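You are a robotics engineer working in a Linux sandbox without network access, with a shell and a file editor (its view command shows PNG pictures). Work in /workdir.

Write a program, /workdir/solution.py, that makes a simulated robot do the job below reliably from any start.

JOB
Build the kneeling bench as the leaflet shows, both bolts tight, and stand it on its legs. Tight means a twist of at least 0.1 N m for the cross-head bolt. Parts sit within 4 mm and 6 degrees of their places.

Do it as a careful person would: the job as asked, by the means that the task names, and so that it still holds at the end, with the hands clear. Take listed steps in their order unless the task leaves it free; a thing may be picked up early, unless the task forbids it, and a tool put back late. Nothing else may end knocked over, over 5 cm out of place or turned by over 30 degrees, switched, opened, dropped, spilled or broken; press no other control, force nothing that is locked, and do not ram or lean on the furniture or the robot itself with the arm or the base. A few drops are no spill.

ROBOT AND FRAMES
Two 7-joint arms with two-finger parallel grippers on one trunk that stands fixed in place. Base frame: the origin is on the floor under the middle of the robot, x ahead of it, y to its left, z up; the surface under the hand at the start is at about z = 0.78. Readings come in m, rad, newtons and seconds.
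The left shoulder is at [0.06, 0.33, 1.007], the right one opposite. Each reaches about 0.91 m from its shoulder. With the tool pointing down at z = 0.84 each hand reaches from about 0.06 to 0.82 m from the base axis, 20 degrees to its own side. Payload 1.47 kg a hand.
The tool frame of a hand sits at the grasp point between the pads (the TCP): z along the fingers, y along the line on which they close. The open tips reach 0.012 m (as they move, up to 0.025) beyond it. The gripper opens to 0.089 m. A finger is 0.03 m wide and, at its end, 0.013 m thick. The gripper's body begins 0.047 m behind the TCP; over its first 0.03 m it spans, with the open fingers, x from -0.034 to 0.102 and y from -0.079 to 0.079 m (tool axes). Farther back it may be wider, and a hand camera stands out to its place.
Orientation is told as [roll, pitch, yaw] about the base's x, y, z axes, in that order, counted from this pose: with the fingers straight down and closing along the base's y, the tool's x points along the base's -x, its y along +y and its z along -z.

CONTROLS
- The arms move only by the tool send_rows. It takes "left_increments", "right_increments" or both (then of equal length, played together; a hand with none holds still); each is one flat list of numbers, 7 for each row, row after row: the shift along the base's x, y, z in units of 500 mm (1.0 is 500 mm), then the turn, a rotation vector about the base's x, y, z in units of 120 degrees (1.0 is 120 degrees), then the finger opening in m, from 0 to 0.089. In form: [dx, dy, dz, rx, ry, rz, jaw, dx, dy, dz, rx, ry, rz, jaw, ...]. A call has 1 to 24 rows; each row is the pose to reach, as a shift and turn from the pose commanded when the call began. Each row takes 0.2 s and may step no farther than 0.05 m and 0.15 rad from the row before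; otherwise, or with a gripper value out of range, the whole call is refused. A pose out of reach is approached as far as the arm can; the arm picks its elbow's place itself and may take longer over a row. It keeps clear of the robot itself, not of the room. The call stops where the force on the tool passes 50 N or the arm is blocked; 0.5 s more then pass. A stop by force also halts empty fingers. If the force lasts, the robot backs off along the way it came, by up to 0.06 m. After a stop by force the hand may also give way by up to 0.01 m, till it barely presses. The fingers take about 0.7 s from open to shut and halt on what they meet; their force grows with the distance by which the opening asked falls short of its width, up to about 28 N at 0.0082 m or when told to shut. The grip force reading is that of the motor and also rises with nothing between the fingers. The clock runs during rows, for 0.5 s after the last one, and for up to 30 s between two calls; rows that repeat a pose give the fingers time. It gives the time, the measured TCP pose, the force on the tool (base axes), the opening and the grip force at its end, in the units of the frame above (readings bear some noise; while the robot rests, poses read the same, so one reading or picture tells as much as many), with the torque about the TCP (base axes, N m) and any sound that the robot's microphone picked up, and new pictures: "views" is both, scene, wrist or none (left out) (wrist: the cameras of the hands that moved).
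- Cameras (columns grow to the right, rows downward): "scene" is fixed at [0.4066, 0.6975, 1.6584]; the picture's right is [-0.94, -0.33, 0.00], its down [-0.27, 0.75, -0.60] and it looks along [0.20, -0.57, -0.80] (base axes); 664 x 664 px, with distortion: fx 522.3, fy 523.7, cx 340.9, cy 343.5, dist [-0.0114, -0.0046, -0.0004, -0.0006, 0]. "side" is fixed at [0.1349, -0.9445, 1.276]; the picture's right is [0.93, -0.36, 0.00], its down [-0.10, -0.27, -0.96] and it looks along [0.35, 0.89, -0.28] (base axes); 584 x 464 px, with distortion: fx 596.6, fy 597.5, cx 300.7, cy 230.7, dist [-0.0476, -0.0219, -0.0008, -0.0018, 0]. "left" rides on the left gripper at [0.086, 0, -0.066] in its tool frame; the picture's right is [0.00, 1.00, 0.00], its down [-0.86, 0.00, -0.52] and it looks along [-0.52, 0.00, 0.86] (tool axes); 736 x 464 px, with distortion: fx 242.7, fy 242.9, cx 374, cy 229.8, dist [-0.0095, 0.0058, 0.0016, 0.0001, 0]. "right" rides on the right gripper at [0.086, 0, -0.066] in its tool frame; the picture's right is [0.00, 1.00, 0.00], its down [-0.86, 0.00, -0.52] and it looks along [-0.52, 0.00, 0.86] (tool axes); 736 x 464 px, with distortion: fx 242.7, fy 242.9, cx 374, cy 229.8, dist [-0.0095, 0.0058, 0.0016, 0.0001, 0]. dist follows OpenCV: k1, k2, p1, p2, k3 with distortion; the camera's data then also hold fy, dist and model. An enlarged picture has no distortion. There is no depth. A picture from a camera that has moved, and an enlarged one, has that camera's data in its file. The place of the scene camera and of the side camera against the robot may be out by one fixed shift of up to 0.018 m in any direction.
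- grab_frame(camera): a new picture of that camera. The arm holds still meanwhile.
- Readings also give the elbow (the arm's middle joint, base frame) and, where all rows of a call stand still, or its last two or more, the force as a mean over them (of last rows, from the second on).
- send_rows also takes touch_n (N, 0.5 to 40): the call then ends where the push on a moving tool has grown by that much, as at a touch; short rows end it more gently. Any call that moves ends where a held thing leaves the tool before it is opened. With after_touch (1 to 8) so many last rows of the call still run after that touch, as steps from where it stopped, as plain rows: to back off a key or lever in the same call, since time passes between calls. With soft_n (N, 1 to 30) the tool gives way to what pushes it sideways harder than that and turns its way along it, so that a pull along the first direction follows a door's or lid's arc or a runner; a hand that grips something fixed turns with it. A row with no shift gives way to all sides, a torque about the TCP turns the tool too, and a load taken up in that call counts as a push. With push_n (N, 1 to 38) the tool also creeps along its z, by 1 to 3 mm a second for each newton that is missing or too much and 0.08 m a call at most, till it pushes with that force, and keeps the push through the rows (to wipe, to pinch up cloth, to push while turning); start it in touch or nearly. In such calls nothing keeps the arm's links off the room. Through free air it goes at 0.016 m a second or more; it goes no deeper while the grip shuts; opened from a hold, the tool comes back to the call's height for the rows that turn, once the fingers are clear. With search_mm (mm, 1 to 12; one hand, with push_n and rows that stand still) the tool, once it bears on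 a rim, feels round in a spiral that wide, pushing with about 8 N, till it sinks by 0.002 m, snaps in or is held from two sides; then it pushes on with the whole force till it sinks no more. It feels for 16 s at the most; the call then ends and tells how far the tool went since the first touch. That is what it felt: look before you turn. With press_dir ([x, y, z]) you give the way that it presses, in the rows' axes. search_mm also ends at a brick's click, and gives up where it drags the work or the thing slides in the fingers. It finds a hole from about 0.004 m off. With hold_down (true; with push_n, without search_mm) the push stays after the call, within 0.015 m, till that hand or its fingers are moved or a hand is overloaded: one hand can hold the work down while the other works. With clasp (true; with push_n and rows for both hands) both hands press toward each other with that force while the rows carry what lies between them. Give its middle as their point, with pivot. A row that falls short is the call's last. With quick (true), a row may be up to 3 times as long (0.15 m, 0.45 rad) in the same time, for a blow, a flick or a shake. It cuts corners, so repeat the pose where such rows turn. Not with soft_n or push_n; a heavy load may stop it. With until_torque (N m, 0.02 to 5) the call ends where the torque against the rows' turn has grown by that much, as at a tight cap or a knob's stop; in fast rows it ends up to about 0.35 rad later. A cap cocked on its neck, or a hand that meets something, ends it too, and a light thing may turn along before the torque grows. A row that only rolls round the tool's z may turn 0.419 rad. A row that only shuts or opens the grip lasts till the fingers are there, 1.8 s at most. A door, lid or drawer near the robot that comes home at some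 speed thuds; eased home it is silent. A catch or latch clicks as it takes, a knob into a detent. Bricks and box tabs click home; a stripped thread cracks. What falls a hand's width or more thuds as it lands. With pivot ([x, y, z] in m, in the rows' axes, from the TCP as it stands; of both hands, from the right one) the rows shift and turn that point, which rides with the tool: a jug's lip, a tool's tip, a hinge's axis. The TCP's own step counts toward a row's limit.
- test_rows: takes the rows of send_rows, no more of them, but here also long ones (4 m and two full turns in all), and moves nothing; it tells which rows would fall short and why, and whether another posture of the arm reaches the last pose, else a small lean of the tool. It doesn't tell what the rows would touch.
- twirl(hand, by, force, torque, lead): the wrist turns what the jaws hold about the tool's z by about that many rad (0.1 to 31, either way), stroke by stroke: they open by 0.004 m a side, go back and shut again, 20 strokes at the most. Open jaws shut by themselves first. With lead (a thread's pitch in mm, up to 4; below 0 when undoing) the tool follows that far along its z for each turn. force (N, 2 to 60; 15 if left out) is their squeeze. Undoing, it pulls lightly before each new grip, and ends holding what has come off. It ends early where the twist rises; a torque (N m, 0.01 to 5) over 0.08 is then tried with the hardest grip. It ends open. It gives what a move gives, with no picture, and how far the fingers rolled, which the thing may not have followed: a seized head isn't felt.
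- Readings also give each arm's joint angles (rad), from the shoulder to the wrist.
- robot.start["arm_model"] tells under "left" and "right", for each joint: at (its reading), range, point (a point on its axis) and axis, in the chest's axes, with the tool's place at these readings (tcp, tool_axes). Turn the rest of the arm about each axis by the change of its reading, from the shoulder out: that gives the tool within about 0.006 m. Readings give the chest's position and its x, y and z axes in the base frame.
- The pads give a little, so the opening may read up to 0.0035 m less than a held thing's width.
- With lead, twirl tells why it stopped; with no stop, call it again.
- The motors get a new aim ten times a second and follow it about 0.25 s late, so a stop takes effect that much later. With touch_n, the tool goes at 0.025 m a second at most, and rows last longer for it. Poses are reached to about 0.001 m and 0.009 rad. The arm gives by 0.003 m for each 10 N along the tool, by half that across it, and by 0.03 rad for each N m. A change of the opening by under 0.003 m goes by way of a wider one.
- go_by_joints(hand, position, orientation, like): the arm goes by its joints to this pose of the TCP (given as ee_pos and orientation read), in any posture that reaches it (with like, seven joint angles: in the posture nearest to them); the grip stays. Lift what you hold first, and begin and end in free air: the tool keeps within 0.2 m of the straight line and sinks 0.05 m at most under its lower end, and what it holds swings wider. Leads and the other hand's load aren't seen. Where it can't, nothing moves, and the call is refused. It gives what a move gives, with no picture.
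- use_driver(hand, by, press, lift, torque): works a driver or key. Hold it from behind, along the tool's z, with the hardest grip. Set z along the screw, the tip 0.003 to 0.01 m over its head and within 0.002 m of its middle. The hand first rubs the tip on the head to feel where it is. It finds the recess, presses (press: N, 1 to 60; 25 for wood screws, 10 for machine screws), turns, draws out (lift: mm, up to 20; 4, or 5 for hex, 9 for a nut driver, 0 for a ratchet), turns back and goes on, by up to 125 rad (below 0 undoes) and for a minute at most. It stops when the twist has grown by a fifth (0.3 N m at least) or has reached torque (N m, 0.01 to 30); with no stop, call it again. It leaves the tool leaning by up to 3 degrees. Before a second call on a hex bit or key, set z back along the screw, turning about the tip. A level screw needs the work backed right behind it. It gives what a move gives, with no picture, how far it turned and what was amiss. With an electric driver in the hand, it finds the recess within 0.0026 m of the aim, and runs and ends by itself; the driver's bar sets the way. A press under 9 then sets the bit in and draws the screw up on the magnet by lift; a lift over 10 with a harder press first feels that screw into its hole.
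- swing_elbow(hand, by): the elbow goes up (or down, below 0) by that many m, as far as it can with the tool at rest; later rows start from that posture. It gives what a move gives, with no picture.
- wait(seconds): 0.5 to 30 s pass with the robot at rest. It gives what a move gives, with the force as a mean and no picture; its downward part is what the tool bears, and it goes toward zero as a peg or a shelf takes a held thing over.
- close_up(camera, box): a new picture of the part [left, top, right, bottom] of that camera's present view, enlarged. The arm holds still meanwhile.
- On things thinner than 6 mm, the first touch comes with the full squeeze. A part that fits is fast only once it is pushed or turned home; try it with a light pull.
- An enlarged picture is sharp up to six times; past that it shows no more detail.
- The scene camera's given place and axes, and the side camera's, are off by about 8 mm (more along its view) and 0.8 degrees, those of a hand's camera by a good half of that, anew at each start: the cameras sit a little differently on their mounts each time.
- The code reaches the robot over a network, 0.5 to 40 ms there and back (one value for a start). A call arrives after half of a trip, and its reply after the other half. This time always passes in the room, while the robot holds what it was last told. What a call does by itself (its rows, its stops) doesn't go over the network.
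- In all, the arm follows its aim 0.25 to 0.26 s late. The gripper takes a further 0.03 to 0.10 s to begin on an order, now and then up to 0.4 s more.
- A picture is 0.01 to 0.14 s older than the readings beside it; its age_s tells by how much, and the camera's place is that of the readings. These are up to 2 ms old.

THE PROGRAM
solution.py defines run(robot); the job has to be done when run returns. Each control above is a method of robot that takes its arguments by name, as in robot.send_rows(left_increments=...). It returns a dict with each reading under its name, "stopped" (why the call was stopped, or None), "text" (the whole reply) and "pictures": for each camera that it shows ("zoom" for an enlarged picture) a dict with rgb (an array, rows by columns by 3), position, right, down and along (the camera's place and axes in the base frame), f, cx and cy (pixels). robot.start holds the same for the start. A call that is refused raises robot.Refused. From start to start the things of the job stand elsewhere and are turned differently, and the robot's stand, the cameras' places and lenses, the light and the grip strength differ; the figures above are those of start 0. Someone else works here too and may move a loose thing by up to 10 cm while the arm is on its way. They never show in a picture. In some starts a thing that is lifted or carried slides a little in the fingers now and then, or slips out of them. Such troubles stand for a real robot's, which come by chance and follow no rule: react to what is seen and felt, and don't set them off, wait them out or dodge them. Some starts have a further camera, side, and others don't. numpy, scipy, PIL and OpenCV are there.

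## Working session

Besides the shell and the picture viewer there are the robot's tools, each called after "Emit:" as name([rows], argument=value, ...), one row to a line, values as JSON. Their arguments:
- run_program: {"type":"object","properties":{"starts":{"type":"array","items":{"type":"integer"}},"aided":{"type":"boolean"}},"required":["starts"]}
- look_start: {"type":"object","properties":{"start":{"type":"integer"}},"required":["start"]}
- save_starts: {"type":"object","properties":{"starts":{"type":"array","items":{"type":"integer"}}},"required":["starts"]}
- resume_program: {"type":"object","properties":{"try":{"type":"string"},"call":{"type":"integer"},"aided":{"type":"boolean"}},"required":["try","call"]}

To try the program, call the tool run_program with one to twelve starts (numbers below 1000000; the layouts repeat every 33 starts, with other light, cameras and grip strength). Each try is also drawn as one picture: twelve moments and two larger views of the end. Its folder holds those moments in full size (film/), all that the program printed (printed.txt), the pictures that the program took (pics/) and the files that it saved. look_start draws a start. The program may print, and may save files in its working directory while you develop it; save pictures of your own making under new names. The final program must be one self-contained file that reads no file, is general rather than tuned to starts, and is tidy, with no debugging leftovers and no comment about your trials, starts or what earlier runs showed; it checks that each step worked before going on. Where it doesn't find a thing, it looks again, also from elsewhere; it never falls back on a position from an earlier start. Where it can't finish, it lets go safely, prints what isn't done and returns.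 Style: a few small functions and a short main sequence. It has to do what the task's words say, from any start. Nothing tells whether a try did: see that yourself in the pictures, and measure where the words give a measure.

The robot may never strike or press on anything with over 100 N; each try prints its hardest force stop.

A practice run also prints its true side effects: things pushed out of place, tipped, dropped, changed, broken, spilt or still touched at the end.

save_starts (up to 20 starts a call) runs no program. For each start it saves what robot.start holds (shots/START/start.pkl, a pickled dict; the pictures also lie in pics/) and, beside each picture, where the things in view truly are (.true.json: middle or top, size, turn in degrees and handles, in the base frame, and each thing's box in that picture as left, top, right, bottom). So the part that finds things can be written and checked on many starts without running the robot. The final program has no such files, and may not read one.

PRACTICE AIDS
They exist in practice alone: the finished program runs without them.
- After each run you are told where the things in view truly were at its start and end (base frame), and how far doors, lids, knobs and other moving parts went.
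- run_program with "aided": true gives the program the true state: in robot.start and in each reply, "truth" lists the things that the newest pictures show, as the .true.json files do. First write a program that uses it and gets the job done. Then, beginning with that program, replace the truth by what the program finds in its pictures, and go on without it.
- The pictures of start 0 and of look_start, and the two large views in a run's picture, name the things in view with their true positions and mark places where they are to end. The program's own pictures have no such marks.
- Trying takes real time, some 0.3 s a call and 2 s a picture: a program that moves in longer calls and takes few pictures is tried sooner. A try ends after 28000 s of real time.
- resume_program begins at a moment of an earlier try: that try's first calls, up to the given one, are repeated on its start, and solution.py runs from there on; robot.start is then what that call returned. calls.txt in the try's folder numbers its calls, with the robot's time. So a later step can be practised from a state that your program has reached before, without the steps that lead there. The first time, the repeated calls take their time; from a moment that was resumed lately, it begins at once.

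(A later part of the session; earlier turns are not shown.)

Emit:
run_program(starts=[198,199,200,202,204,205,208,210,211,213,215,217], aided=true)

```text
start 198: the program ran to its end; ended at 1193 s after 801 calls; force stops 0; side effects: none; picture: runs/051_start198/film.png
truly, at the start (base frame, m): bench seat middle [0.449, 0.1, 0.79], turned -91.0 degrees; bench leg middle [0.668, 0.158, 0.881], turned -73.0 degrees; bench leg middle [0.689, 0.091, 0.881], turned 107.0 degrees; locking bar middle [0.622, 0.421, 0.789], turned -1.0 degrees; cross-head bolt middle [0.708, 0.304, 0.799], turned -24.0 degrees; cross-head bolt middle [0.628, 0.343, 0.799], turned -42.0 degrees; electric cross screwdriver middle [0.438, 0.501, 0.939], turned 11.0 degrees; way bar (green end pushed in: it drives in; red: o middle [0.439, 0.497, 0.888], slid to 0.005 (shut -0.005, open 0.005); cross screwdriver middle [0.52, 0.518, 0.881], turned 11.0 degrees; electric cross screwdriver shaft middle [0.438, 0.502, 0.835], turned to 0.0 degrees (shut 0.0, open 360.0); tool block middle [0.48, 0.51, 0.815], turned 11.0 degrees; leg holder middle [0.686, 0.101, 0.795], turned -73.0 degrees
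truly, at the end (base frame, m): bench seat middle [0.449, 0.105, 0.941], turned -91.0 degrees; bench leg middle [0.434, -0.055, 0.857], turned -91.0 degrees; bench leg middle [0.44, 0.265, 0.857], turned -91.0 degrees; locking bar middle [0.445, 0.105, 0.913], turned 89.0 degrees; cross-head bolt middle [0.444, 0.02, 0.919], turned 148.0 degrees; cross-head bolt middle [0.447, 0.19, 0.919], turned -170.0 degrees; electric cross screwdriver middle [0.438, 0.501, 0.939], turned 11.0 degrees; way bar (green end pushed in: it drives in; red: o middle [0.439, 0.497, 0.888], slid to 0.005 (shut -0.005, open 0.005); cross screwdriver middle [0.523, 0.519, 0.881], turned -3.0 degrees; electric cross screwdriver shaft middle [0.438, 0.502, 0.835], turned to -0.0 degrees (shut 0.0, open 360.0); tool block middle [0.48, 0.51, 0.815], turned 11.0 degrees
truly, parts that move: way bar (green end pushed in: it drives in; red: o slides from -5 (shut) to 5 (open) mm: 5 at the start, 5 to 5 on the way, 5 at the end; electric cross screwdriver shaft turns from 0 (shut) to 360 (open) degrees: 0 at the start, 0 to 0 on the way, -0 at the end; left prop table drawer slides from 0 (shut) to 705 (open) mm: 0 at the start, 0 to 0 on the way, 0 at the end; right prop table drawer slides from 0 (shut) to 705 (open) mm: 0 at the start, 0 to 0 on the way, 0 at the end
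#25 held locking bar moved 4.3 err [-0.3 -5.4  1.7] yaw 89.2/89.0 tilt 0.4/0 q [0.56, 0.58] max 0.6
#44 held bolt moved 6.1 err [ -5.8   0.5 -13.5] yaw -0.8/-46.0 tilt 18.7/1 q [0.43, 0.43] max 0.71
Trouble with putting the bolts in: the bolt does not go in
#45 held bolt moved 3.8 err [ -1.6   1.6 -12.9] yaw -0.3/-46.0 tilt 8.7/11 q [0.58, 0.58] max 0.68
#47 held bolt moved 1.8 err [  0.2  -2.  -12.8] yaw -0.9/-46.0 tilt 4.9/18 q [0.69, 0.69] max 0.71
#49 locate bolt moved 52.2 err [-1.1  1.4  0.2] yaw 2.6/-75.0 tilt 85.9/85 q [0.28, 0.39] max 0.56
screw True 0.813; screw True 0.812; The bench is built, its bolts are tight and it stands on its legs.
sim 1193 real 1998

start 199: the program ran to its end; ended at 1112 s after 743 calls; force stops 0; side effects: kb seat is still touched; picture: runs/051_start199/film.png
truly, at the start (base frame, m): bench seat middle [0.308, -0.177, 0.79], turned -88.0 degrees; bench leg middle [0.516, -0.075, 0.881], turned -91.0 degrees; bench leg middle [0.515, -0.145, 0.881], turned 89.0 degrees; locking bar middle [0.596, 0.088, 0.789], turned -3.0 degrees; cross-head bolt middle [0.438, -0.012, 0.799], turned -157.0 degrees; cross-head bolt middle [0.482, -0.262, 0.799], turned 70.0 degrees; electric cross screwdriver middle [0.352, 0.173, 0.939], turned 0.0 degrees; way bar (green end pushed in: it drives in; red: o middle [0.352, 0.169, 0.888], slid to 0.005 (shut -0.005, open 0.005); cross screwdriver middle [0.435, 0.175, 0.881], turned 0.0 degrees; electric cross screwdriver shaft middle [0.352, 0.174, 0.835], turned to 0.0 degrees (shut 0.0, open 360.0); leg holder middle [0.515, -0.135, 0.795], turned -91.0 degrees; tool block middle [0.394, 0.174, 0.815], turned 0.0 degrees; flaxseed eye pillow middle [0.526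, -0.625, 0.792]; rolled green yoga mat middle [0.775, -0.389, 0.841]
truly, at the end (base frame, m): bench seat middle [0.343, -0.176, 0.953], turned -90.0 degrees; bench leg middle [0.318, -0.337, 0.872], turned -90.0 degrees; bench leg middle [0.317, -0.017, 0.871], turned -90.0 degrees; locking bar middle [0.335, -0.176, 0.925], turned 90.0 degrees; cross-head bolt middle [0.336, -0.091, 0.931], turned 97.0 degrees; cross-head bolt middle [0.337, -0.261, 0.931], turned 138.0 degrees; leg holder middle [0.515, -0.135, 0.795], turned -91.0 degrees; electric cross screwdriver middle [0.352, 0.173, 0.939], turned 0.0 degrees; way bar (green end pushed in: it drives in; red: o middle [0.352, 0.169, 0.888], slid to 0.005 (shut -0.005, open 0.005); cross screwdriver middle [0.437, 0.177, 0.881], turned -17.0 degrees; tool block middle [0.394, 0.174, 0.815], turned 0.0 degrees; flaxseed eye pillow middle [0.526, -0.625, 0.792]
truly, parts that move: way bar (green end pushed in: it drives in; red: o slides from -5 (shut) to 5 (open) mm: 5 at the start, 5 to 5 on the way, 5 at the end; electric cross screwdriver shaft turns from 0 (shut) to 360 (open) degrees: 0 at the start, -0.1 to 0 on the way, -0.1 at the end; left prop table drawer slides from 0 (shut) to 705 (open) mm: 0 at the start, 0 to 0 on the way, 0 at the end; right prop table drawer slides from 0 (shut) to 705 (open) mm: 0 at the start, 0 to 0 on the way, 0 at the end
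Trouble with setting the legs: forced drop
#5 locate leg moved 48.2 err [0.5 0.1 0. ] yaw 93.6/-86.0 tilt 0.0/0 q [0.38, 0.14] max 0.64
#25 held locking bar moved 6.3 err [-0.7 -0.  -6.3] yaw -30.8/-31.0 tilt 4.1/0 q [0.6, 0.6] max 0.6
screw False 0.814; screw False 0.814; screw True 0.813; screw True 0.812; Trouble with standing the bench up: the left arm stopped: out of reach
Trouble with standing the bench up: the left arm stopped: out of reach
Trouble with standing the bench up: the left arm stopped: out of reach
Trouble with standing the bench up: the left arm stopped: out of reach
FAIL Abort() ['print_']
sim 1112 real 1928

start 200: the program ran to its end; ended at 659 s after 406 calls; force stops 0; side effects: none; picture: runs/051_start200/film.png
truly, at the start (base frame, m): bench seat middle [0.325, 0.024, 0.79], turned -91.0 degrees; bench leg middle [0.51, 0.112, 0.881], turned -84.0 degrees; bench leg middle [0.517, 0.043, 0.881], turned 96.0 degrees; locking bar middle [0.542, 0.279, 0.789], turned -1.0 degrees; cross-head bolt middle [0.568, 0.203, 0.799], turned -15.0 degrees; cross-head bolt middle [0.636, -0.011, 0.799], turned -46.0 degrees; electric cross screwdriver middle [0.364, 0.414, 0.939], turned -22.0 degrees; cross screwdriver middle [0.441, 0.383, 0.881], turned -22.0 degrees; way bar (green end pushed in: it drives in; red: o middle [0.362, 0.41, 0.888], slid to 0.005 (shut -0.005, open 0.005); leg holder middle [0.516, 0.052, 0.795], turned -84.0 degrees; tool block middle [0.403, 0.399, 0.815], turned -22.0 degrees
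truly, at the end (base frame, m): bench seat middle [0.323, 0.024, 0.79], turned -91.0 degrees; bench leg middle [0.327, 0.184, 0.875], turned -91.0 degrees; bench leg middle [0.321, -0.136, 0.875], turned -91.0 degrees; locking bar middle [0.324, 0.024, 0.819], turned 89.0 degrees; cross-head bolt middle [0.469, 0.085, 0.814], turned 7.0 degrees; cross-head bolt middle [0.636, -0.011, 0.799], turned -46.0 degrees; leg holder middle [0.516, 0.052, 0.795], turned -84.0 degrees; cross screwdriver middle [0.441, 0.383, 0.881], turned -22.0 degrees; electric cross screwdriver middle [0.364, 0.414, 0.939], turned -22.0 degrees; way bar (green end pushed in: it drives in; red: o middle [0.362, 0.41, 0.888], slid to 0.005 (shut -0.005, open 0.005); flaxseed eye pillow middle [0.526, -0.425, 0.792]
truly, parts that move: way bar (green end pushed in: it drives in; red: o slides from -5 (shut) to 5 (open) mm: 5 at the start, 5 to 5 on the way, 5 at the end; electric cross screwdriver shaft turns from 0 (shut) to 360 (open) degrees: 0 at the start, 0 to 0 on the way, 0 at the end; left prop table drawer slides from 0 (shut) to 705 (open) mm: 0 at the start, 0 to 0 on the way, 0 at the end
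#22 held locking bar moved 12.0 err [-4.   3.4 36.9] yaw -42.2/-42.0 tilt 8.9/0 q [0.3, 0.39] max 0
Trouble with fitting the locking bar: the right arm stopped: stopped in row 1 (right hand): the held thing left the tool; the comm
#23 locate locking bar moved 37.0 err [-0.2  0.2  0. ] yaw -41.9/-42.0 tilt 0.0/0 q [0.18, 0.24] ma
Trouble with putting the bolts in: forced drop
#38 locate bolt moved 50.1 err [ 0.3  0.5 -1.8] yaw -83.2/7.0 tilt 85.9/84 q [0.11, 0.29] max 0.55
Trouble with putting the bolts in: no hand can get at the bolt
#41 locate bolt moved 0.6 err [ 0.7  0.1 -1.8] yaw -81.1/7.0 tilt 85.9/84 q [0.51, 0.4] max 0.57
Trouble with putting the bolts in: no hand can get at the bolt
#44 locate bolt moved 37.4 err [-18.8  28.1  13.5] yaw -75.8/7.0 tilt 0.0/84 q [0.48, 0.4] max 0.58
#47 locate bolt moved 40.9 err [ 0.3  0.4 -1.8] yaw -80.8/7.0 tilt 85.9/84 q [0.34, 0.32] max 0.54
Trouble with putting the bolts in: no hand can get at the bolt
FAIL Abort() ['print_']
sim 659 real 1212

start 202: the program ran to its end; ended at 623 s after 414 calls; force stops 0; side effects: none; picture: runs/051_start202/film.png
truly, at the start (base frame, m): bench seat middle [0.517, 0.071, 0.79], turned -95.0 degrees; bench leg middle [0.724, 0.189, 0.881], turned -92.0 degrees; bench leg middle [0.721, 0.119, 0.881], turned 88.0 degrees; locking bar middle [0.726, 0.331, 0.789], turned 1.0 degrees; cross-head bolt middle [0.72, 0.252, 0.799], turned -97.0 degrees; cross-head bolt middle [0.689, -0.018, 0.799], turned 158.0 degrees; electric cross screwdriver middle [0.569, 0.432, 0.939], turned -7.0 degrees; way bar (green end pushed in: it drives in; red: o middle [0.568, 0.427, 0.888], slid to 0.005 (shut -0.005, open 0.005); electric cross screwdriver shaft middle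 [0.569, 0.433, 0.835], turned to 0.0 degrees (shut 0.0, open 360.0); cross screwdriver middle [0.652, 0.423, 0.881], turned -7.0 degrees; tool block middle [0.611, 0.428, 0.815], turned -7.0 degrees
truly, at the end (base frame, m): bench seat middle [0.517, 0.072, 0.79], turned -95.0 degrees; bench leg middle [0.529, 0.232, 0.875], turned -95.0 degrees; bench leg middle [0.504, -0.087, 0.875], turned -95.0 degrees; locking bar middle [0.516, 0.072, 0.819], turned 85.0 degrees; cross-head bolt middle [0.523, 0.157, 0.818], turned 178.0 degrees; cross-head bolt middle [0.51, -0.012, 0.818], turned -122.0 degrees; cross screwdriver middle [0.625, 0.118, 0.792], turned -179.0 degrees; leg holder middle [0.722, 0.129, 0.795], turned -92.0 degrees; electric cross screwdriver middle [0.569, 0.432, 0.939], turned -7.0 degrees; way bar (green end pushed in: it drives in; red: o middle [0.568, 0.427, 0.888], slid to 0.005 (shut -0.005, open 0.005); electric cross screwdriver shaft middle [0.569, 0.433, 0.835], turned to -0.1 degrees (shut 0.0, open 360.0); tool block middle [0.611, 0.428, 0.815], turned -7.0 degrees
truly, parts that move: way bar (green end pushed in: it drives in; red: o slides from -5 (shut) to 5 (open) mm: 5 at the start, 5 to 5 on the way, 5 at the end; electric cross screwdriver shaft turns from 0 (shut) to 360 (open) degrees: 0 at the start, -0.1 to 0 on the way, -0.1 at the end; left prop table drawer slides from 0 (shut) to 705 (open) mm: 0 at the start, 0 to 0 on the way, 0 at the end
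#18 held locking bar moved 5.4 err [ 4.3 -2.1 24.9] yaw 0.3/2.0 tilt 3.4/0 q [0.32, 0.34] max 0.34
Trouble with fitting the locking bar: the locking bar has turned in the fingers
#19 locate locking bar moved 25.5 err [-0.3  0.2  0. ] yaw 1.5/2.0 tilt 0.0/0 q [0.33, 0.41] max 0.
Trouble with tightening the bolts: forced drop
#50 locate driver moved 193.7 err [-5.   0.9  0.4] yaw -90.3/-179.0 tilt 87.9/87 q [0.56, 0.54] max
Trouble with tightening the bolts: no hand can get at the driver
#53 locate driver moved 1.4 err [-6.3  1.2  0.4] yaw -89.4/-179.0 tilt 87.9/87 q [0.6, 0.59] max 0.
Trouble with tightening the bolts: no hand can get at the driver
#56 locate driver moved 0.3 err [-6.   1.1  0.4] yaw -89.6/-179.0 tilt 87.9/87 q [0.59, 0.59] max 0
Trouble with tightening the bolts: no hand can get at the driver
FAIL Abort() ['print_']
sim 622 real 1126

start 204: the program ran to its end; ended at 956 s after 623 calls; force stops 0; side effects: none; picture: runs/051_start204/film.png
truly, at the start (base frame, m): bench seat middle [0.366, 0.062, 0.79], turned -93.0 degrees; bench leg middle [0.576, 0.197, 0.881], turned -85.0 degrees; bench leg middle [0.582, 0.127, 0.881], turned 95.0 degrees; locking bar middle [0.634, 0.339, 0.789], turned 1.0 degrees; cross-head bolt middle [0.508, 0.0, 0.799], turned 33.0 degrees; cross-head bolt middle [0.651, 0.294, 0.799], turned 29.0 degrees; electric cross screwdriver middle [0.36, 0.415, 0.939], turned 1.0 degrees; cross screwdriver middle [0.443, 0.417, 0.881], turned 1.0 degrees; way bar (green end pushed in: it drives in; red: o middle [0.36, 0.411, 0.888], slid to 0.005 (shut -0.005, open 0.005); electric cross screwdriver shaft middle [0.359, 0.416, 0.835], turned to 0.0 degrees (shut 0.0, open 360.0); tool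 block middle [0.402, 0.417, 0.815], turned 1.0 degrees; leg holder middle [0.581, 0.137, 0.795], turned -85.0 degrees
truly, at the end (base frame, m): bench seat middle [0.364, 0.063, 0.941], turned -93.0 degrees; bench leg middle [0.36, 0.223, 0.857], turned -93.0 degrees; bench leg middle [0.344, -0.097, 0.857], turned -93.0 degrees; locking bar middle [0.36, 0.063, 0.913], turned 87.0 degrees; cross-head bolt middle [0.357, -0.022, 0.919], turned 157.0 degrees; electric cross screwdriver middle [0.36, 0.415, 0.939], turned 1.0 degrees; way bar (green end pushed in: it drives in; red: o middle [0.36, 0.411, 0.888], slid to 0.005 (shut -0.005, open 0.005); cross screwdriver middle [0.444, 0.419, 0.881], turned 0.0 degrees; electric cross screwdriver shaft middle [0.359, 0.416, 0.835], turned to -0.0 degrees (shut 0.0, open 360.0); tool block middle [0.402, 0.417, 0.815], turned 1.0 degrees
truly, parts that move: way bar (green end pushed in: it drives in; red: o slides from -5 (shut) to 5 (open) mm: 5 at the start, 5 to 5 on the way, 5 at the end; electric cross screwdriver shaft turns from 0 (shut) to 360 (open) degrees: 0 at the start, 0 to 0 on the way, -0 at the end
#35 seat seat moved 2.6 err [-0.3 -2.6  0. ] yaw 86.7/-93.0 tilt 0.0/0 q [0.56] max 0.56
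#39 stays seat moved 0.0 err [-0.3 -2.6  0. ] yaw 86.7/-93.0 tilt 0.0/0 q [0.47, 0.49] max 0.49
screw True 0.813; screw True 0.812; #55 sight driver moved 4.9 err [-1.3  2.6  0. ] yaw 0.3/0.0 tilt 0.0/2 q [0.53] max 0.53
#56 sight seat moved 2.5 err [0.3 2.6 0. ] yaw 86.6/-93.0 tilt 0.0/0 q [0.57] max 0.57
The bench is built, its bolts are tight and it stands on its legs.
sim 956 real 1631

start 205: the program ran to its end; ended at 1036 s after 662 calls; force stops 0; side effects: none; picture: runs/051_start205/film.png
truly, at the start (base frame, m): bench seat middle [0.449, 0.094, 0.79], turned -91.0 degrees; bench leg middle [0.682, 0.287, 0.881], turned -101.0 degrees; bench leg middle [0.668, 0.218, 0.881], turned 79.0 degrees; locking bar middle [0.71, 0.379, 0.789], turned -2.0 degrees; cross-head bolt middle [0.592, 0.025, 0.799], turned -154.0 degrees; cross-head bolt middle [0.78, 0.09, 0.799], turned 158.0 degrees; electric cross screwdriver middle [0.546, 0.469, 0.939], turned 15.0 degrees; way bar (green end pushed in: it drives in; red: o middle [0.547, 0.464, 0.888], slid to 0.005 (shut -0.005, open 0.005); electric cross screwdriver shaft middle [0.546, 0.47, 0.835], turned to 0.0 degrees (shut 0.0, open 360.0); cross screwdriver middle [0.627, 0.491, 0.881], turned 15.0 degrees; tool block middle [0.587, 0.481, 0.815], turned 15.0 degrees; leg holder middle [0.67, 0.228, 0.795], turned -101.0 degrees
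truly, at the end (base frame, m): bench seat middle [0.454, 0.094, 0.941], turned -89.0 degrees; bench leg middle [0.441, 0.254, 0.857], turned -89.0 degrees; bench leg middle [0.444, -0.066, 0.857], turned -89.0 degrees; locking bar middle [0.45, 0.094, 0.913], turned 90.0 degrees; cross-head bolt middle [0.45, 0.179, 0.919], turned -26.0 degrees; cross-head bolt middle [0.452, 0.009, 0.919], turned -56.0 degrees; electric cross screwdriver middle [0.547, 0.469, 0.939], turned 15.0 degrees; way bar (green end pushed in: it drives in; red: o middle [0.548, 0.464, 0.888], slid to 0.005 (shut -0.005, open 0.005); electric cross screwdriver shaft middle [0.546, 0.47, 0.835], turned to -0.1 degrees (shut 0.0, open 360.0); cross screwdriver middle [0.627, 0.49, 0.881], turned 9.0 degrees; tool block middle [0.587, 0.481, 0.815], turned 15.0 degrees
truly, parts that move: way bar (green end pushed in: it drives in; red: o slides from -5 (shut) to 5 (open) mm: 5 at the start, 5 to 5 on the way, 5 at the end; electric cross screwdriver shaft turns from 0 (shut) to 360 (open) degrees: 0 at the start, -0.1 to 0 on the way, -0.1 at the end; left prop table drawer slides from 0 (shut) to 705 (open) mm: 0 at the start, 0 to 0 on the way, 0 at the end; right prop table drawer slides from 0 (shut) to 705 (open) mm: 0 at the start, 0 to 0 on the way, 0 at the end
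screw True 0.813; screw True 0.812; Trouble with standing the bench up: the right arm stopped: stopped in row 11 (right hand): the held thing left the tool; the comma
#59 locate seat moved 51.4 err [0.9 0.  0. ] yaw 90.3/-90.0 tilt 0.0/0 q [0.18, 0.28] max 0.62
The bench is built, its bolts are tight and it stands on its legs.
sim 1036 real 1756

start 208: the program ran to its end; ended at 949 s after 627 calls; force stops 0; side effects: none; picture: runs/051_start208/film.png
truly, at the start (base frame, m): bench seat middle [0.465, 0.086, 0.79], turned -91.0 degrees; bench leg middle [0.675, 0.19, 0.881], turned -90.0 degrees; bench leg middle [0.675, 0.12, 0.881], turned 90.0 degrees; locking bar middle [0.759, 0.284, 0.789], turned -6.0 degrees; cross-head bolt middle [0.775, 0.159, 0.799], turned 146.0 degrees; cross-head bolt middle [0.645, -0.001, 0.799], turned 135.0 degrees; electric cross screwdriver middle [0.508, 0.44, 0.939], turned 22.0 degrees; way bar (green end pushed in: it drives in; red: o middle [0.51, 0.435, 0.888], slid to 0.005 (shut -0.005, open 0.005); electric cross screwdriver shaft middle [0.508, 0.44, 0.835], turned to 0.0 degrees (shut 0.0, open 360.0); cross screwdriver middle [0.585, 0.473, 0.881], turned 22.0 degrees; tool block middle [0.547, 0.457, 0.815], turned 22.0 degrees
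truly, at the end (base frame, m): bench seat middle [0.463, 0.085, 0.941], turned -91.0 degrees; bench leg middle [0.455, 0.246, 0.857], turned -91.0 degrees; bench leg middle [0.447, -0.075, 0.857], turned -91.0 degrees; locking bar middle [0.458, 0.085, 0.913], turned 89.0 degrees; cross-head bolt middle [0.458, 0.0, 0.919], turned -23.0 degrees; electric cross screwdriver middle [0.508, 0.44, 0.939], turned 22.0 degrees; way bar (green end pushed in: it drives in; red: o middle [0.51, 0.435, 0.888], slid to 0.005 (shut -0.005, open 0.005); cross screwdriver middle [0.587, 0.475, 0.881], turned 13.0 degrees; electric cross screwdriver shaft middle [0.508, 0.44, 0.835], turned to -0.0 degrees (shut 0.0, open 360.0); tool block middle [0.547, 0.457, 0.815], turned 22.0 degrees
truly, parts that move: way bar (green end pushed in: it drives in; red: o slides from -5 (shut) to 5 (open) mm: 5 at the start, 5 to 5 on the way, 5 at the end; electric cross screwdriver shaft turns from 0 (shut) to 360 (open) degrees: 0 at the start, 0 to 0 on the way, -0 at the end; left prop table drawer slides from 0 (shut) to 705 (open) mm: 0 at the start, 0 to 0 on the way, 0 at the end
#1 findseat seat moved 0.0 err [ -1.8 -13.1   0. ] yaw 89.2/-91.0 tilt 0.0/0 q [0.32, 0.23] max 0.
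Trouble with finding the parts: the seat's inserts are not to be seen
screw True 0.813; screw True 0.812; The bench is built, its bolts are tight and it stands on its legs.
sim 949 real 1637

start 210: the program ran to its end; ended at 605 s after 444 calls; force stops 0; side effects: none; picture: runs/051_start210/film.png
truly, at the start (base frame, m): bench seat middle [0.374, 0.026, 0.79], turned -97.0 degrees; bench leg middle [0.611, 0.189, 0.881], turned -103.0 degrees; bench leg middle [0.595, 0.121, 0.881], turned 77.0 degrees; locking bar middle [0.598, 0.292, 0.789], turned 0.0 degrees; cross-head bolt middle [0.675, -0.044, 0.799], turned 161.0 degrees; cross-head bolt middle [0.599, -0.083, 0.799], turned -172.0 degrees; electric cross screwdriver middle [0.377, 0.381, 0.939], turned 19.0 degrees; way bar (green end pushed in: it drives in; red: o middle [0.378, 0.377, 0.888], slid to 0.005 (shut -0.005, open 0.005); cross screwdriver middle [0.455, 0.409, 0.881], turned 19.0 degrees; electric cross screwdriver shaft middle [0.377, 0.382, 0.835], turned to 0.0 degrees (shut 0.0, open 360.0); tool block middle [0.416, 0.396, 0.815], turned 19.0 degrees; leg holder middle [0.597, 0.131, 0.795], turned -103.0 degrees
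truly, at the end (base frame, m): bench seat middle [0.371, 0.027, 0.79], turned -96.0 degrees; bench leg middle [0.389, 0.186, 0.875], turned -97.0 degrees; bench leg middle [0.353, -0.133, 0.875], turned -96.0 degrees; locking bar middle [0.372, 0.027, 0.819], turned 84.0 degrees; cross-head bolt middle [0.361, -0.058, 0.818], turned 154.0 degrees; cross-head bolt middle [0.345, 0.111, 0.804], turned 36.0 degrees; electric cross screwdriver middle [0.377, 0.381, 0.939], turned 19.0 degrees; way bar (green end pushed in: it drives in; red: o middle [0.378, 0.377, 0.888], slid to 0.005 (shut -0.005, open 0.005); leg holder middle [0.597, 0.131, 0.795], turned -103.0 degrees; electric cross screwdriver shaft middle [0.377, 0.382, 0.835], turned to 0.0 degrees (shut 0.0, open 360.0); cross screwdriver middle [0.455, 0.409, 0.881], turned 19.0 degrees; tool block middle [0.416, 0.396, 0.815], turned 19.0 degrees
truly, parts that move: way bar (green end pushed in: it drives in; red: o slides from -5 (shut) to 5 (open) mm: 5 at the start, 5 to 5 on the way, 5 at the end; electric cross screwdriver shaft turns from 0 (shut) to 360 (open) degrees: 0 at the start, 0 to 0 on the way, 0 at the end
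#40 held bolt moved 5.4 err [ 4.8 -6.4  4.8] yaw -7.9/-88.0 tilt 9.3/9 q [0.65, 0.65] max 0.68
Trouble with putting the bolts in: the bolt does not go in
#41 held bolt moved 0.9 err [ 7.6 -5.6  2.2] yaw -6.4/-89.0 tilt 2.3/21 q [0.58, 0.57] max 0.63
#43 held bolt moved 6.4 err [12.9 -7.9  6.2] yaw -8.9/-89.0 tilt 12.4/20 q [0.59, 0.6] max 0.7
#45 locate bolt moved 38.7 err [0.4 2.  0.2] yaw -50.0/36.0 tilt 85.9/85 q [0.32, 0.46] max 0.54
Trouble with putting the bolts in: no hand can get at the bolt
#47 locate bolt moved 1.4 err [1.3 3.  0.2] yaw -49.2/36.0 tilt 85.9/85 q [0.28, 0.34] max 0.53
Trouble with putting the bolts in: no hand can get at the bolt
#50 locate bolt moved 0.2 err [1.6 2.9 0.2] yaw -51.7/36.0 tilt 85.9/85 q [0.3, 0.35] max 0.56
Trouble with putting the bolts in: no hand can get at the bolt
#53 locate bolt moved 0.4 err [1.4 2.6 0.2] yaw -49.8/36.0 tilt 85.9/85 q [0.29, 0.35] max 0.54
Trouble with putting the bolts in: no hand can get at the bolt
FAIL Abort() ['print_']
sim 605 real 1182

start 211: the program ran to its end; ended at 705 s after 234 calls; force stops 0; side effects: none; picture: runs/051_start211/film.png
truly, at the start (base frame, m): bench seat middle [0.419, 0.155, 0.79], turned -86.0 degrees; bench leg middle [0.682, 0.199, 0.881], turned -110.0 degrees; bench leg middle [0.659, 0.133, 0.881], turned 70.0 degrees; locking bar middle [0.71, 0.465, 0.789], turned 30.0 degrees; cross-head bolt middle [0.689, 0.3, 0.799], turned -156.0 degrees; cross-head bolt middle [0.647, 0.294, 0.799], turned 177.0 degrees; electric cross screwdriver middle [0.393, 0.455, 0.939], turned 35.0 degrees; way bar (green end pushed in: it drives in; red: o middle [0.395, 0.451, 0.888], slid to 0.005 (shut -0.005, open 0.005); cross screwdriver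 middle [0.46, 0.504, 0.881], turned 35.0 degrees; electric cross screwdriver shaft middle [0.392, 0.456, 0.835], turned to 0.0 degrees (shut 0.0, open 360.0); tool block middle [0.427, 0.48, 0.815], turned 35.0 degrees; leg holder middle [0.662, 0.142, 0.795], turned -110.0 degrees
truly, at the end (base frame, m): bench seat middle [0.419, 0.155, 0.79], turned -86.0 degrees; bench leg middle [0.559, 0.261, 0.877], turned -93.0 degrees; bench leg middle [0.659, 0.133, 0.881], turned 70.0 degrees; locking bar middle [0.71, 0.465, 0.789], turned 30.0 degrees; cross-head bolt middle [0.689, 0.3, 0.799], turned -156.0 degrees; cross-head bolt middle [0.647, 0.294, 0.799], turned 177.0 degrees; electric cross screwdriver middle [0.393, 0.455, 0.939], turned 35.0 degrees; way bar (green end pushed in: it drives in; red: o middle [0.395, 0.451, 0.888], slid to 0.005 (shut -0.005, open 0.005); electric cross screwdriver shaft middle [0.392, 0.456, 0.835], turned to 0.0 degrees (shut 0.0, open 360.0); cross screwdriver middle [0.46, 0.504, 0.881], turned 35.0 degrees; leg holder middle [0.662, 0.142, 0.795], turned -110.0 degrees; tool block middle [0.427, 0.48, 0.815], turned 35.0 degrees
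truly, parts that move: way bar (green end pushed in: it drives in; red: o slides from -5 (shut) to 5 (open) mm: 5 at the start, 5 to 5 on the way, 5 at the end; electric cross screwdriver shaft turns from 0 (shut) to 360 (open) degrees: 0 at the start, 0 to 0 on the way, 0 at the end
Trouble with setting the legs: forced drop
#5 locate leg moved 266.8 err [-230.5  -81.7  -92.2] yaw 134.1/70.0 tilt 87.1/0 q [0.25, 0.27] max
Trouble with setting the legs: no hand can get at the leg
#8 locate leg moved 264.3 err [-2.4 -0.8 14. ] yaw -109.4/70.0 tilt 0.0/0 q [0.37, 0.18] max 0.54
#11 locate leg moved 268.5 err [-229.  -120.3  -88.2] yaw 10.0/70.0 tilt 96.5/0 q [0.27, 0.17] max 
#12 sight leg moved 275.8 err [-229.  -120.3  -88.2] yaw 10.0/70.0 tilt 96.5/0 q [0.3] max 0.3
Trouble with setting the legs: no hand can get at the leg
#13 locate leg moved 162.7 err [-254.9 -179.7   -7.2] yaw -179.9/-93.0 tilt 7.8/10 q [0.3, 0.33] ma
#16 locate leg moved 253.1 err [-152.1   38.7  -95.3] yaw 65.8/-93.0 tilt 89.0/10 q [0.27, 0.18] ma
#17 sight leg moved 257.0 err [-152.1   38.7  -95.3] yaw 65.8/-93.0 tilt 89.0/10 q [0.35] max 0.35
Trouble with setting the legs: no hand can get at the leg
#18 locate leg moved 6.5 err [-151.    45.1  -95.1] yaw -128.7/-93.0 tilt 93.9/10 q [0.27, 0.3] max
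Trouble with setting the legs: no hand can get at the leg
FAIL Abort() ['print_']
sim 705 real 1550

start 213: the program ran to its end; ended at 679 s after 429 calls; force stops 0; side effects: kb tools pz is still touched; picture: runs/051_start213/film.png
truly, at the start (base frame, m): bench seat middle [0.327, 0.023, 0.79], turned -84.0 degrees; bench leg middle [0.547, 0.189, 0.881], turned -96.0 degrees; bench leg middle [0.54, 0.119, 0.881], turned 84.0 degrees; locking bar middle [0.554, 0.279, 0.789], turned 0.0 degrees; cross-head bolt middle [0.597, -0.029, 0.799], turned 71.0 degrees; cross-head bolt middle [0.622, 0.328, 0.799], turned 121.0 degrees; electric cross screwdriver middle [0.372, 0.378, 0.939], turned 34.0 degrees; way bar (green end pushed in: it drives in; red: o middle [0.375, 0.374, 0.888], slid to 0.005 (shut -0.005, open 0.005); cross screwdriver middle [0.441, 0.426, 0.881], turned 34.0 degrees; electric cross screwdriver shaft middle [0.372, 0.378, 0.835], turned to 0.0 degrees (shut 0.0, open 360.0); tool block middle [0.407, 0.402, 0.815], turned 34.0 degrees; leg holder middle [0.541, 0.129, 0.795], turned -96.0 degrees; flaxseed eye pillow middle [0.526, -0.425, 0.792]
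truly, at the end (base frame, m): bench seat middle [0.325, 0.022, 0.79], turned -84.0 degrees; bench leg middle [0.308, 0.182, 0.875], turned -84.0 degrees; bench leg middle [0.341, -0.137, 0.875], turned -84.0 degrees; locking bar middle [0.325, 0.022, 0.819], turned 96.0 degrees; cross-head bolt middle [0.334, -0.062, 0.818], turned 77.0 degrees; cross-head bolt middle [0.316, 0.107, 0.818], turned 125.0 degrees; cross screwdriver middle [0.183, -0.029, 0.779], turned 145.0 degrees; electric cross screwdriver middle [0.372, 0.378, 0.939], turned 34.0 degrees; leg holder middle [0.541, 0.129, 0.795], turned -96.0 degrees; way bar (green end pushed in: it drives in; red: o middle [0.375, 0.374, 0.888], slid to 0.005 (shut -0.005, open 0.005); electric cross screwdriver shaft middle [0.372, 0.378, 0.835], turned to 0.0 degrees (shut 0.0, open 360.0); flaxseed eye pillow middle [0.526, -0.425, 0.792]
truly, parts that move: way bar (green end pushed in: it drives in; red: o slides from -5 (shut) to 5 (open) mm: 5 at the start, 5 to 5 on the way, 5 at the end; electric cross screwdriver shaft turns from 0 (shut) to 360 (open) degrees: 0 at the start, 0 to 0 on the way, 0 at the end; right prop table drawer slides from 0 (shut) to 705 (open) mm: 0 at the start, 0 to 0 on the way, 0 at the end
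Trouble with fitting the locking bar: the left arm stopped: stopped in row 7 (left hand): the held thing left the tool; the comman
#19 locate locking bar moved 80.1 err [-0.7  0.1  0. ] yaw -4.5/-4.0 tilt 0.0/0 q [0.26, 0.42] max 
Trouble with tightening the bolts: forced drop
#50 locate driver moved 243.1 err [301.5 158.9  30.1] yaw -120.8/140.0 tilt 94.5/109 q [0.23, 0.32]
Trouble with tightening the bolts: no hand can get at the driver
Trouble with tightening the bolts: no hand can get at the driver
#56 locate driver moved 5.2 err [167.1   1.9  26.1] yaw -10.7/144.0 tilt 87.1/109 q [0.22, 0.36] ma
Trouble with tightening the bolts: no hand can get at the driver
FAIL Abort() ['print_']
sim 678 real 1369

start 215: the program ran to its end; ended at 741 s after 513 calls; force stops 0; side effects: none; picture: runs/051_start215/film.png
truly, at the start (base frame, m): bench seat middle [0.322, -0.183, 0.79], turned -88.0 degrees; bench leg middle [0.578, -0.143, 0.881], turned -113.0 degrees; bench leg middle [0.55, -0.208, 0.881], turned 67.0 degrees; locking bar middle [0.501, 0.085, 0.789], turned 0.0 degrees; cross-head bolt middle [0.562, 0.039, 0.799], turned -73.0 degrees; cross-head bolt middle [0.45, 0.033, 0.799], turned 129.0 degrees; cross screwdriver middle [0.372, 0.198, 0.881], turned 9.0 degrees; electric cross screwdriver middle [0.29, 0.184, 0.939], turned 9.0 degrees; way bar (green end pushed in: it drives in; red: o middle [0.291, 0.18, 0.888], slid to 0.005 (shut -0.005, open 0.005); electric cross screwdriver shaft middle [0.29, 0.185, 0.835], turned to 0.0 degrees (shut 0.0, open 360.0); tool block middle [0.332, 0.192, 0.815], turned 9.0 degrees; leg holder middle [0.554, -0.199, 0.795], turned -113.0 degrees; left prop table drawer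 middle [0.572, 0.038, 0.663], slid to 0.0 (shut 0.0, open 0.705)
truly, at the end (base frame, m): bench seat middle [0.32, -0.183, 0.79], turned -87.0 degrees; bench leg middle [0.312, -0.023, 0.875], turned -87.0 degrees; bench leg middle [0.329, -0.343, 0.875], turned -87.0 degrees; locking bar middle [0.321, -0.183, 0.819], turned 93.0 degrees; cross-head bolt middle [0.562, 0.039, 0.799], turned -73.0 degrees; cross-head bolt middle [0.271, -0.126, 0.804], turned 126.0 degrees; electric cross screwdriver middle [0.29, 0.184, 0.939], turned 9.0 degrees; cross screwdriver middle [0.372, 0.198, 0.881], turned 9.0 degrees; way bar (green end pushed in: it drives in; red: o middle [0.291, 0.18, 0.888], slid to 0.005 (shut -0.005, open 0.005); leg holder middle [0.554, -0.199, 0.795], turned -113.0 degrees; electric cross screwdriver shaft middle [0.29, 0.185, 0.835], turned to 0.0 degrees (shut 0.0, open 360.0); tool block middle [0.332, 0.192, 0.815], turned 9.0 degrees
truly, parts that move: way bar (green end pushed in: it drives in; red: o slides from -5 (shut) to 5 (open) mm: 5 at the start, 5 to 5 on the way, 5 at the end; electric cross screwdriver shaft turns from 0 (shut) to 360 (open) degrees: 0 at the start, 0 to 0 on the way, 0 at the end; left prop table drawer slides from 0 (shut) to 705 (open) mm: 0 at the start, 0 to 0 on the way, 0 at the end; right prop table drawer slides from 0 (shut) to 705 (open) mm: 0 at the start, 0 to 0 on the way, 0 at the end
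Trouble with fitting the locking bar: the left arm stopped: stopped in row 8 (left hand): the held thing left the tool; the comman
#19 locate locking bar moved 148.8 err [-0.3 -0.7  0. ] yaw -0.2/0.0 tilt 0.0/0 q [0.23, 0.41] max 
#41 held bolt moved 9.6 err [ -8.3   0.3 -17.8] yaw 2.6/138.0 tilt 21.2/0 q [0.46, 0.42] max 0.65
Trouble with putting the bolts in: the bolt does not go in
#42 held bolt moved 1.3 err [ -1.4  -0.1 -21.5] yaw 2.7/136.0 tilt 4.1/24 q [0.6, 0.61] max 0.63
#44 held bolt moved 0.0 err [ -0.2  -2.4 -20.9] yaw 32.9/167.0 tilt 0.5/24 q [0.62, 0.62] max 0.63
#46 locate bolt moved 55.8 err [-0.4 -0.5  0.2] yaw 35.2/126.0 tilt 85.9/85 q [0.3, 0.41] max 0.57
Trouble with putting the bolts in: no hand can get at the bolt
#48 locate bolt moved 0.5 err [ 0.1 -0.5  0.2] yaw 34.8/126.0 tilt 85.9/85 q [0.28, 0.31] max 0.56
Trouble with putting the bolts in: no hand can get at the bolt
#53 locate bolt moved 0.0 err [-0.9 -0.5  0.2] yaw 36.1/126.0 tilt 85.9/85 q [0.27, 0.3] max 0.57
Trouble with putting the bolts in: no hand can get at the bolt
FAIL Abort() ['print_']
sim 741 real 1345

start 217: the program ran to its end; ended at 1486 s after 952 calls; force stops 0; side effects: kb tools pz is still touched; picture: runs/051_start217/film.png
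truly, at the start (base frame, m): bench seat middle [0.461, -0.333, 0.79], turned -138.0 degrees; bench leg middle [0.702, -0.371, 0.881], turned -134.0 degrees; bench leg middle [0.653, -0.421, 0.881], turned 46.0 degrees; locking bar middle [0.776, -0.216, 0.789], turned -42.0 degrees; cross-head bolt middle [0.719, -0.24, 0.799], turned 141.0 degrees; cross-head bolt middle [0.692, -0.261, 0.799], turned 35.0 degrees; electric cross screwdriver middle [0.75, -0.047, 0.939], turned -54.0 degrees; way bar (green end pushed in: it drives in; red: o middle [0.747, -0.05, 0.888], slid to 0.005 (shut -0.005, open 0.005); electric cross screwdriver shaft middle [0.751, -0.046, 0.835], turned to 0.0 degrees (shut 0.0, open 360.0); cross screwdriver middle [0.8, -0.114, 0.881], turned -54.0 degrees; tool block middle [0.776, -0.08, 0.815], turned -54.0 degrees
truly, at the end (base frame, m): bench seat middle [0.458, -0.33, 0.79], turned -139.0 degrees; bench leg middle [0.337, -0.435, 0.875], turned -139.0 degrees; bench leg middle [0.578, -0.224, 0.875], turned -139.0 degrees; locking bar middle [0.457, -0.329, 0.819], turned 41.0 degrees; cross-head bolt middle [0.394, -0.386, 0.813], turned 123.0 degrees; cross-head bolt middle [0.521, -0.274, 0.818], turned 42.0 degrees; cross screwdriver middle [0.502, -0.288, 0.953], turned 135.0 degrees; leg holder middle [0.66, -0.414, 0.795], turned -134.0 degrees; electric cross screwdriver middle [0.751, -0.047, 0.939], turned -54.0 degrees; way bar (green end pushed in: it drives in; red: o middle [0.747, -0.05, 0.888], slid to 0.005 (shut -0.005, open 0.005); electric cross screwdriver shaft middle [0.751, -0.046, 0.835], turned to 0.1 degrees (shut 0.0, open 360.0); tool block middle [0.776, -0.08, 0.815], turned -54.0 degrees
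truly, parts that move: way bar (green end pushed in: it drives in; red: o slides from -5 (shut) to 5 (open) mm: 5 at the start, 5 to 5 on the way, 5 at the end; electric cross screwdriver shaft turns from 0 (shut) to 360 (open) degrees: 0 at the start, 0 to 0.1 on the way, 0.1 at the end; left prop table drawer slides from 0 (shut) to 705 (open) mm: 0 at the start, 0 to 0 on the way, 0 at the end
#1 findseat seat moved 0.0 err [ 2.6 -1.9  0. ] yaw 42.6/-138.0 tilt 0.0/0 q [0.39, 0.27] max 0.39
#2 survey seat moved 0.0 err [ 2.6 -1.9  0. ] yaw 42.6/-138.0 tilt 0.0/0 q [0.34, 0.34] max 0.65
#5 stays seat moved 0.0 err [ 2.6 -1.9  0. ] yaw 42.6/-138.0 tilt 0.0/0 q [0.49, 0.49] max 0.49
#9 locate seat moved 3.3 err [-0.3 -0.3  0. ] yaw 42.0/-138.0 tilt 0.0/0 q [0.37, 0.48] max 0.52
#11 locate leg moved 5.3 err [ 0.3 -0.2 -0.8] yaw 42.3/-138.0 tilt 5.7/6 q [0.34, 0.37] max 0.7
#29 held locking bar moved 18.6 err [ 3.5 -4.  16.3] yaw -42.4/-42.0 tilt 3.7/0 q [0.52, 0.56] max 
Trouble with fitting the locking bar: the right arm stopped: stopped in row 1 (right hand): the held thing left the tool; the comm
#30 locate locking bar moved 218.0 err [-0.2  0.3  0. ] yaw -40.0/-40.0 tilt 0.0/0 q [0.23, 0.42] m
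screw False 0.818; screw False 0.815; screw False 0.814; screw False 0.814; screw False 0.814; screw False 0.814; screw False 0.814; screw False 0.814; Trouble with tightening the bolts: a bolt does not draw tight
screw False 0.814; screw True 0.813; screw False 0.818; #105 held driver moved 8.8 err [-1.4 -3.2 -4.7] yaw 75.4/135.0 tilt 0.8/3 q [0.33, 0.46] max 0.5
Trouble with tightening the bolts: no hand can get at the driver
FAIL Abort() ['print_']
sim 1486 real 2974
```

```bash
cd /workdir; for s in 198 210 215; do echo == $s; grep -n "held bolt\|sight bolt\|close_on.*bolt\|insert\|PRINT\|let_go" runs/051_start$s/log.txt | sed -n '/sight bolt/,$p' | cut -c1-190 | head -24; done
```

```text
== 198
114:314 464.6 #35 sight bolt moved 0.3 err [0.1 0.2 0.5] yaw 1.0/-24.0 tilt 0.0/0 q [0.58] max 0.58 
116:319 471.1 close_on left bolt [0.709  0.3044 0.8369] lean 0.00 roll 0.1 q7 -0.0 jaw 0.0107
117:322 472.8 #36 held bolt moved 0.0 err [0.5 0.5 0.3] yaw 1.2/-24.0 tilt 0.2/1 q [0.7, 0.7] max 0.74 
119:328 480.0 #38 held bolt moved 0.7 err [ 1.  -0.2  0.5] yaw -0.6/-24.0 tilt 1.3/1 q [0.69, 0.69] max 0.78 
123:333 487.2 insert left [0.4489 0.0182 0.8581] lean 0.02 roll 0.7 q7 0.7 jaw 0.0107
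124:335 489.7 let_go left seat [0.4484 0.0191 0.9077] lean 0.02 roll 0.7 q7 0.7 jaw 0.0245
128:344 498.7 #41 sight bolt moved 0.2 err [0.3 0.3 0.5] yaw -3.4/-42.0 tilt 0.0/0 q [0.54] max 0.54 
130:348 504.2 close_on left bolt [0.6283 0.3437 0.8364] lean 0.00 roll -0.1 q7 -0.2 jaw 0.0107
131:351 506.0 #42 held bolt moved 4.9 err [ 0.6 -0.  -2.5] yaw -3.2/-48.0 tilt 0.2/0 q [0.52, 0.52] max 0.65 
133:357 513.0 #44 held bolt moved 6.1 err [ -5.8   0.5 -13.5] yaw -0.8/-46.0 tilt 18.7/1 q [0.43, 0.43] max 0.71 
163:421 586.1 insert left [0.4461 0.1908 0.8817] lean 0.32 roll 0.4 q7 0.6 jaw 0.0102
164:421 586.1 PRINT Trouble with putting the bolts in: the bolt does not go in
165:421 586.1 ['run', 'set_bolts', 'insert']
169:423 586.1 #45 held bolt moved 3.8 err [ -1.6   1.6 -12.9] yaw -0.3/-46.0 tilt 8.7/11 q [0.58, 0.58] max 0.68 
171:427 587.9 #47 held bolt moved 1.8 err [  0.2  -2.  -12.8] yaw -0.9/-46.0 tilt 4.9/18 q [0.69, 0.69] max 0.71 
175:431 594.0 insert left [0.4456 0.1895 0.8633] lean 0.44 roll 0.4 q7 0.9 jaw 0.0102
176:433 596.4 let_go left seat [0.4455 0.1897 0.9137] lean 0.44 roll 0.4 q7 0.7 jaw 0.0238
183:452 636.9 #51 sight bolt moved 1.8 err [0.2 0.2 0.2] yaw -2.3/-75.0 tilt 85.9/85 q [0.54] max 0.54 
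184:456 639.0 #52 sight bolt moved 0.2 err [0.4 0.2 0.2] yaw -2.6/-75.0 tilt 85.9/85 q [0.55] max 0.55 
186:459 644.4 close_on right bolt [0.4079 0.1868 0.8297] lean 0.23 roll -0.9 q7 1.0 jaw 0.0104
187:462 646.1 #53 held bolt moved 0.5 err [ 0.1  0.3 -0. ] yaw 2.5/-69.0 tilt 85.7/85 q [0.68, 0.68] max 0.75 
189:467 651.7 #55 held bolt moved 1.4 err [1.4 1.8 0.5] yaw 89.4/28.0 tilt 79.7/82 q [0.53, 0.52] max 0.7 
191:470 657.3 let_go right [0.398  0.1092 0.877 ] lean 0.33 roll 0.5 q7 -0.3 jaw 0.0173
193:479 676.9 #56 sight bolt moved 0.8 err [1.1 1.1 0.2] yaw 83.6/14.0 tilt 85.9/85 q [0.55] max 0.55 
== 210
100:282 419.2 #31 sight bolt moved 0.1 err [0.1 0.2 0.5] yaw 0.0/161.0 tilt 0.0/0 q [0.62] max 0.62 
102:288 426.2 close_on right bolt [ 0.6746 -0.044   0.8392] lean 0.15 roll -0.5 q7 0.5 jaw 0.0107
103:291 427.9 #32 held bolt moved 0.8 err [-0.  -0.3 -0.5] yaw 0.0/161.0 tilt 0.4/0 q [0.67, 0.67] max 0.72 
105:296 433.5 #34 held bolt moved 0.0 err [-0.9 -0.2 -1.1] yaw -6.2/154.0 tilt 0.1/0 q [0.76, 0.76] max 0.77 
109:301 440.2 insert right [ 0.3602 -0.0578  0.8583] lean 0.15 roll -0.9 q7 1.0 jaw 0.0107
110:303 442.6 let_go right seat [ 0.3624 -0.0584  0.9086] lean 0.15 roll -0.9 q7 1.0 jaw 0.0243
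114:315 459.6 #37 sight bolt moved 0.9 err [ 0.2 -0.8  0.5] yaw -90.0/-172.0 tilt 0.0/0 q [0.62] max 0.62 
116:321 466.8 close_on left bolt [ 0.5988 -0.0812  0.8398] lean 0.30 roll -1.0 q7 -1.3 jaw 0.0105
117:324 468.5 #38 held bolt moved 3.3 err [-3.2 -0.9  1.3] yaw -89.8/-172.0 tilt 9.1/0 q [0.58, 0.57] max 0.61 
119:329 473.8 #40 held bolt moved 5.4 err [ 4.8 -6.4  4.8] yaw -7.9/-88.0 tilt 9.3/9 q [0.65, 0.65] max 0.68 
135:379 516.5 insert left [0.3789 0.1098 0.8876] lean 0.27 roll 0.7 q7 0.9 jaw 0.0105
136:379 516.5 PRINT Trouble with putting the bolts in: the bolt does not go in
137:379 516.5 ['run', 'set_bolts', 'insert']
141:381 516.5 #41 held bolt moved 0.9 err [ 7.6 -5.6  2.2] yaw -6.4/-89.0 tilt 2.3/21 q [0.58, 0.57] max 0.63 
143:385 518.2 #43 held bolt moved 6.4 err [12.9 -7.9  6.2] yaw -8.9/-89.0 tilt 12.4/20 q [0.59, 0.6] max 0.7 
147:390 525.0 insert left [0.3809 0.1069 0.8641] lean 0.27 roll 0.6 q7 0.7 jaw 0.0105
148:392 527.5 let_go left seat [0.3821 0.1076 0.9136] lean 0.27 roll 0.6 q7 0.7 jaw 0.0235
156:404 535.5 PRINT Trouble with putting the bolts in: no hand can get at the bolt
166:418 564.6 PRINT Trouble with putting the bolts in: no hand can get at the bolt
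176:431 584.9 PRINT Trouble with putting the bolts in: no hand can get at the bolt
186:444 604.8 PRINT Trouble with putting the bolts in: no hand can get at the bolt
== 215
134:338 509.3 #38 sight bolt moved 0.4 err [ 0.3 -0.   0.5] yaw -11.6/129.0 tilt 0.0/0 q [0.71] max 0.71 
136:343 515.5 close_on left bolt [0.4501 0.0323 0.8363] lean 0.01 roll 0.5 q7 0.4 jaw 0.011
137:346 517.2 #39 held bolt moved 1.0 err [-0.3 -0.1 -0.5] yaw -11.5/129.0 tilt 0.3/1 q [0.61, 0.61] max 0.69 
139:352 524.1 #41 held bolt moved 9.6 err [ -8.3   0.3 -17.8] yaw 2.6/138.0 tilt 21.2/0 q [0.46, 0.42] max 0.65 
169:419 606.8 insert left [ 0.313  -0.0959  0.8871] lean 0.37 roll 1.3 q7 1.6 jaw 0.0104
170:419 606.8 PRINT Trouble with putting the bolts in: the bolt does not go in
171:419 606.8 ['run', 'set_bolts', 'insert']
175:421 606.8 #42 held bolt moved 1.3 err [ -1.4  -0.1 -21.5] yaw 2.7/136.0 tilt 4.1/24 q [0.6, 0.61] max 0.63 
177:425 611.1 #44 held bolt moved 0.0 err [ -0.2  -2.4 -20.9] yaw 32.9/167.0 tilt 0.5/24 q [0.62, 0.62] max 0.63 
181:430 616.3 insert left [ 0.3112 -0.0983  0.867 ] lean 0.38 roll 1.8 q7 2.1 jaw 0.0104
182:432 618.7 let_go left seat [ 0.3115 -0.0981  0.9171] lean 0.38 roll 1.8 q7 2.1 jaw 0.0243
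190:451 638.7 PRINT Trouble with putting the bolts in: no hand can get at the bolt
210:484 699.4 let_go right seat [ 0.3207 -0.2089  0.8995] lean 0.00 roll 1.2 q7 -1.7 jaw 0.0465
218:494 709.4 PRINT Trouble with putting the bolts in: no hand can get at the bolt
233:513 740.8 PRINT Trouble with putting the bolts in: no hand can get at the bolt
```

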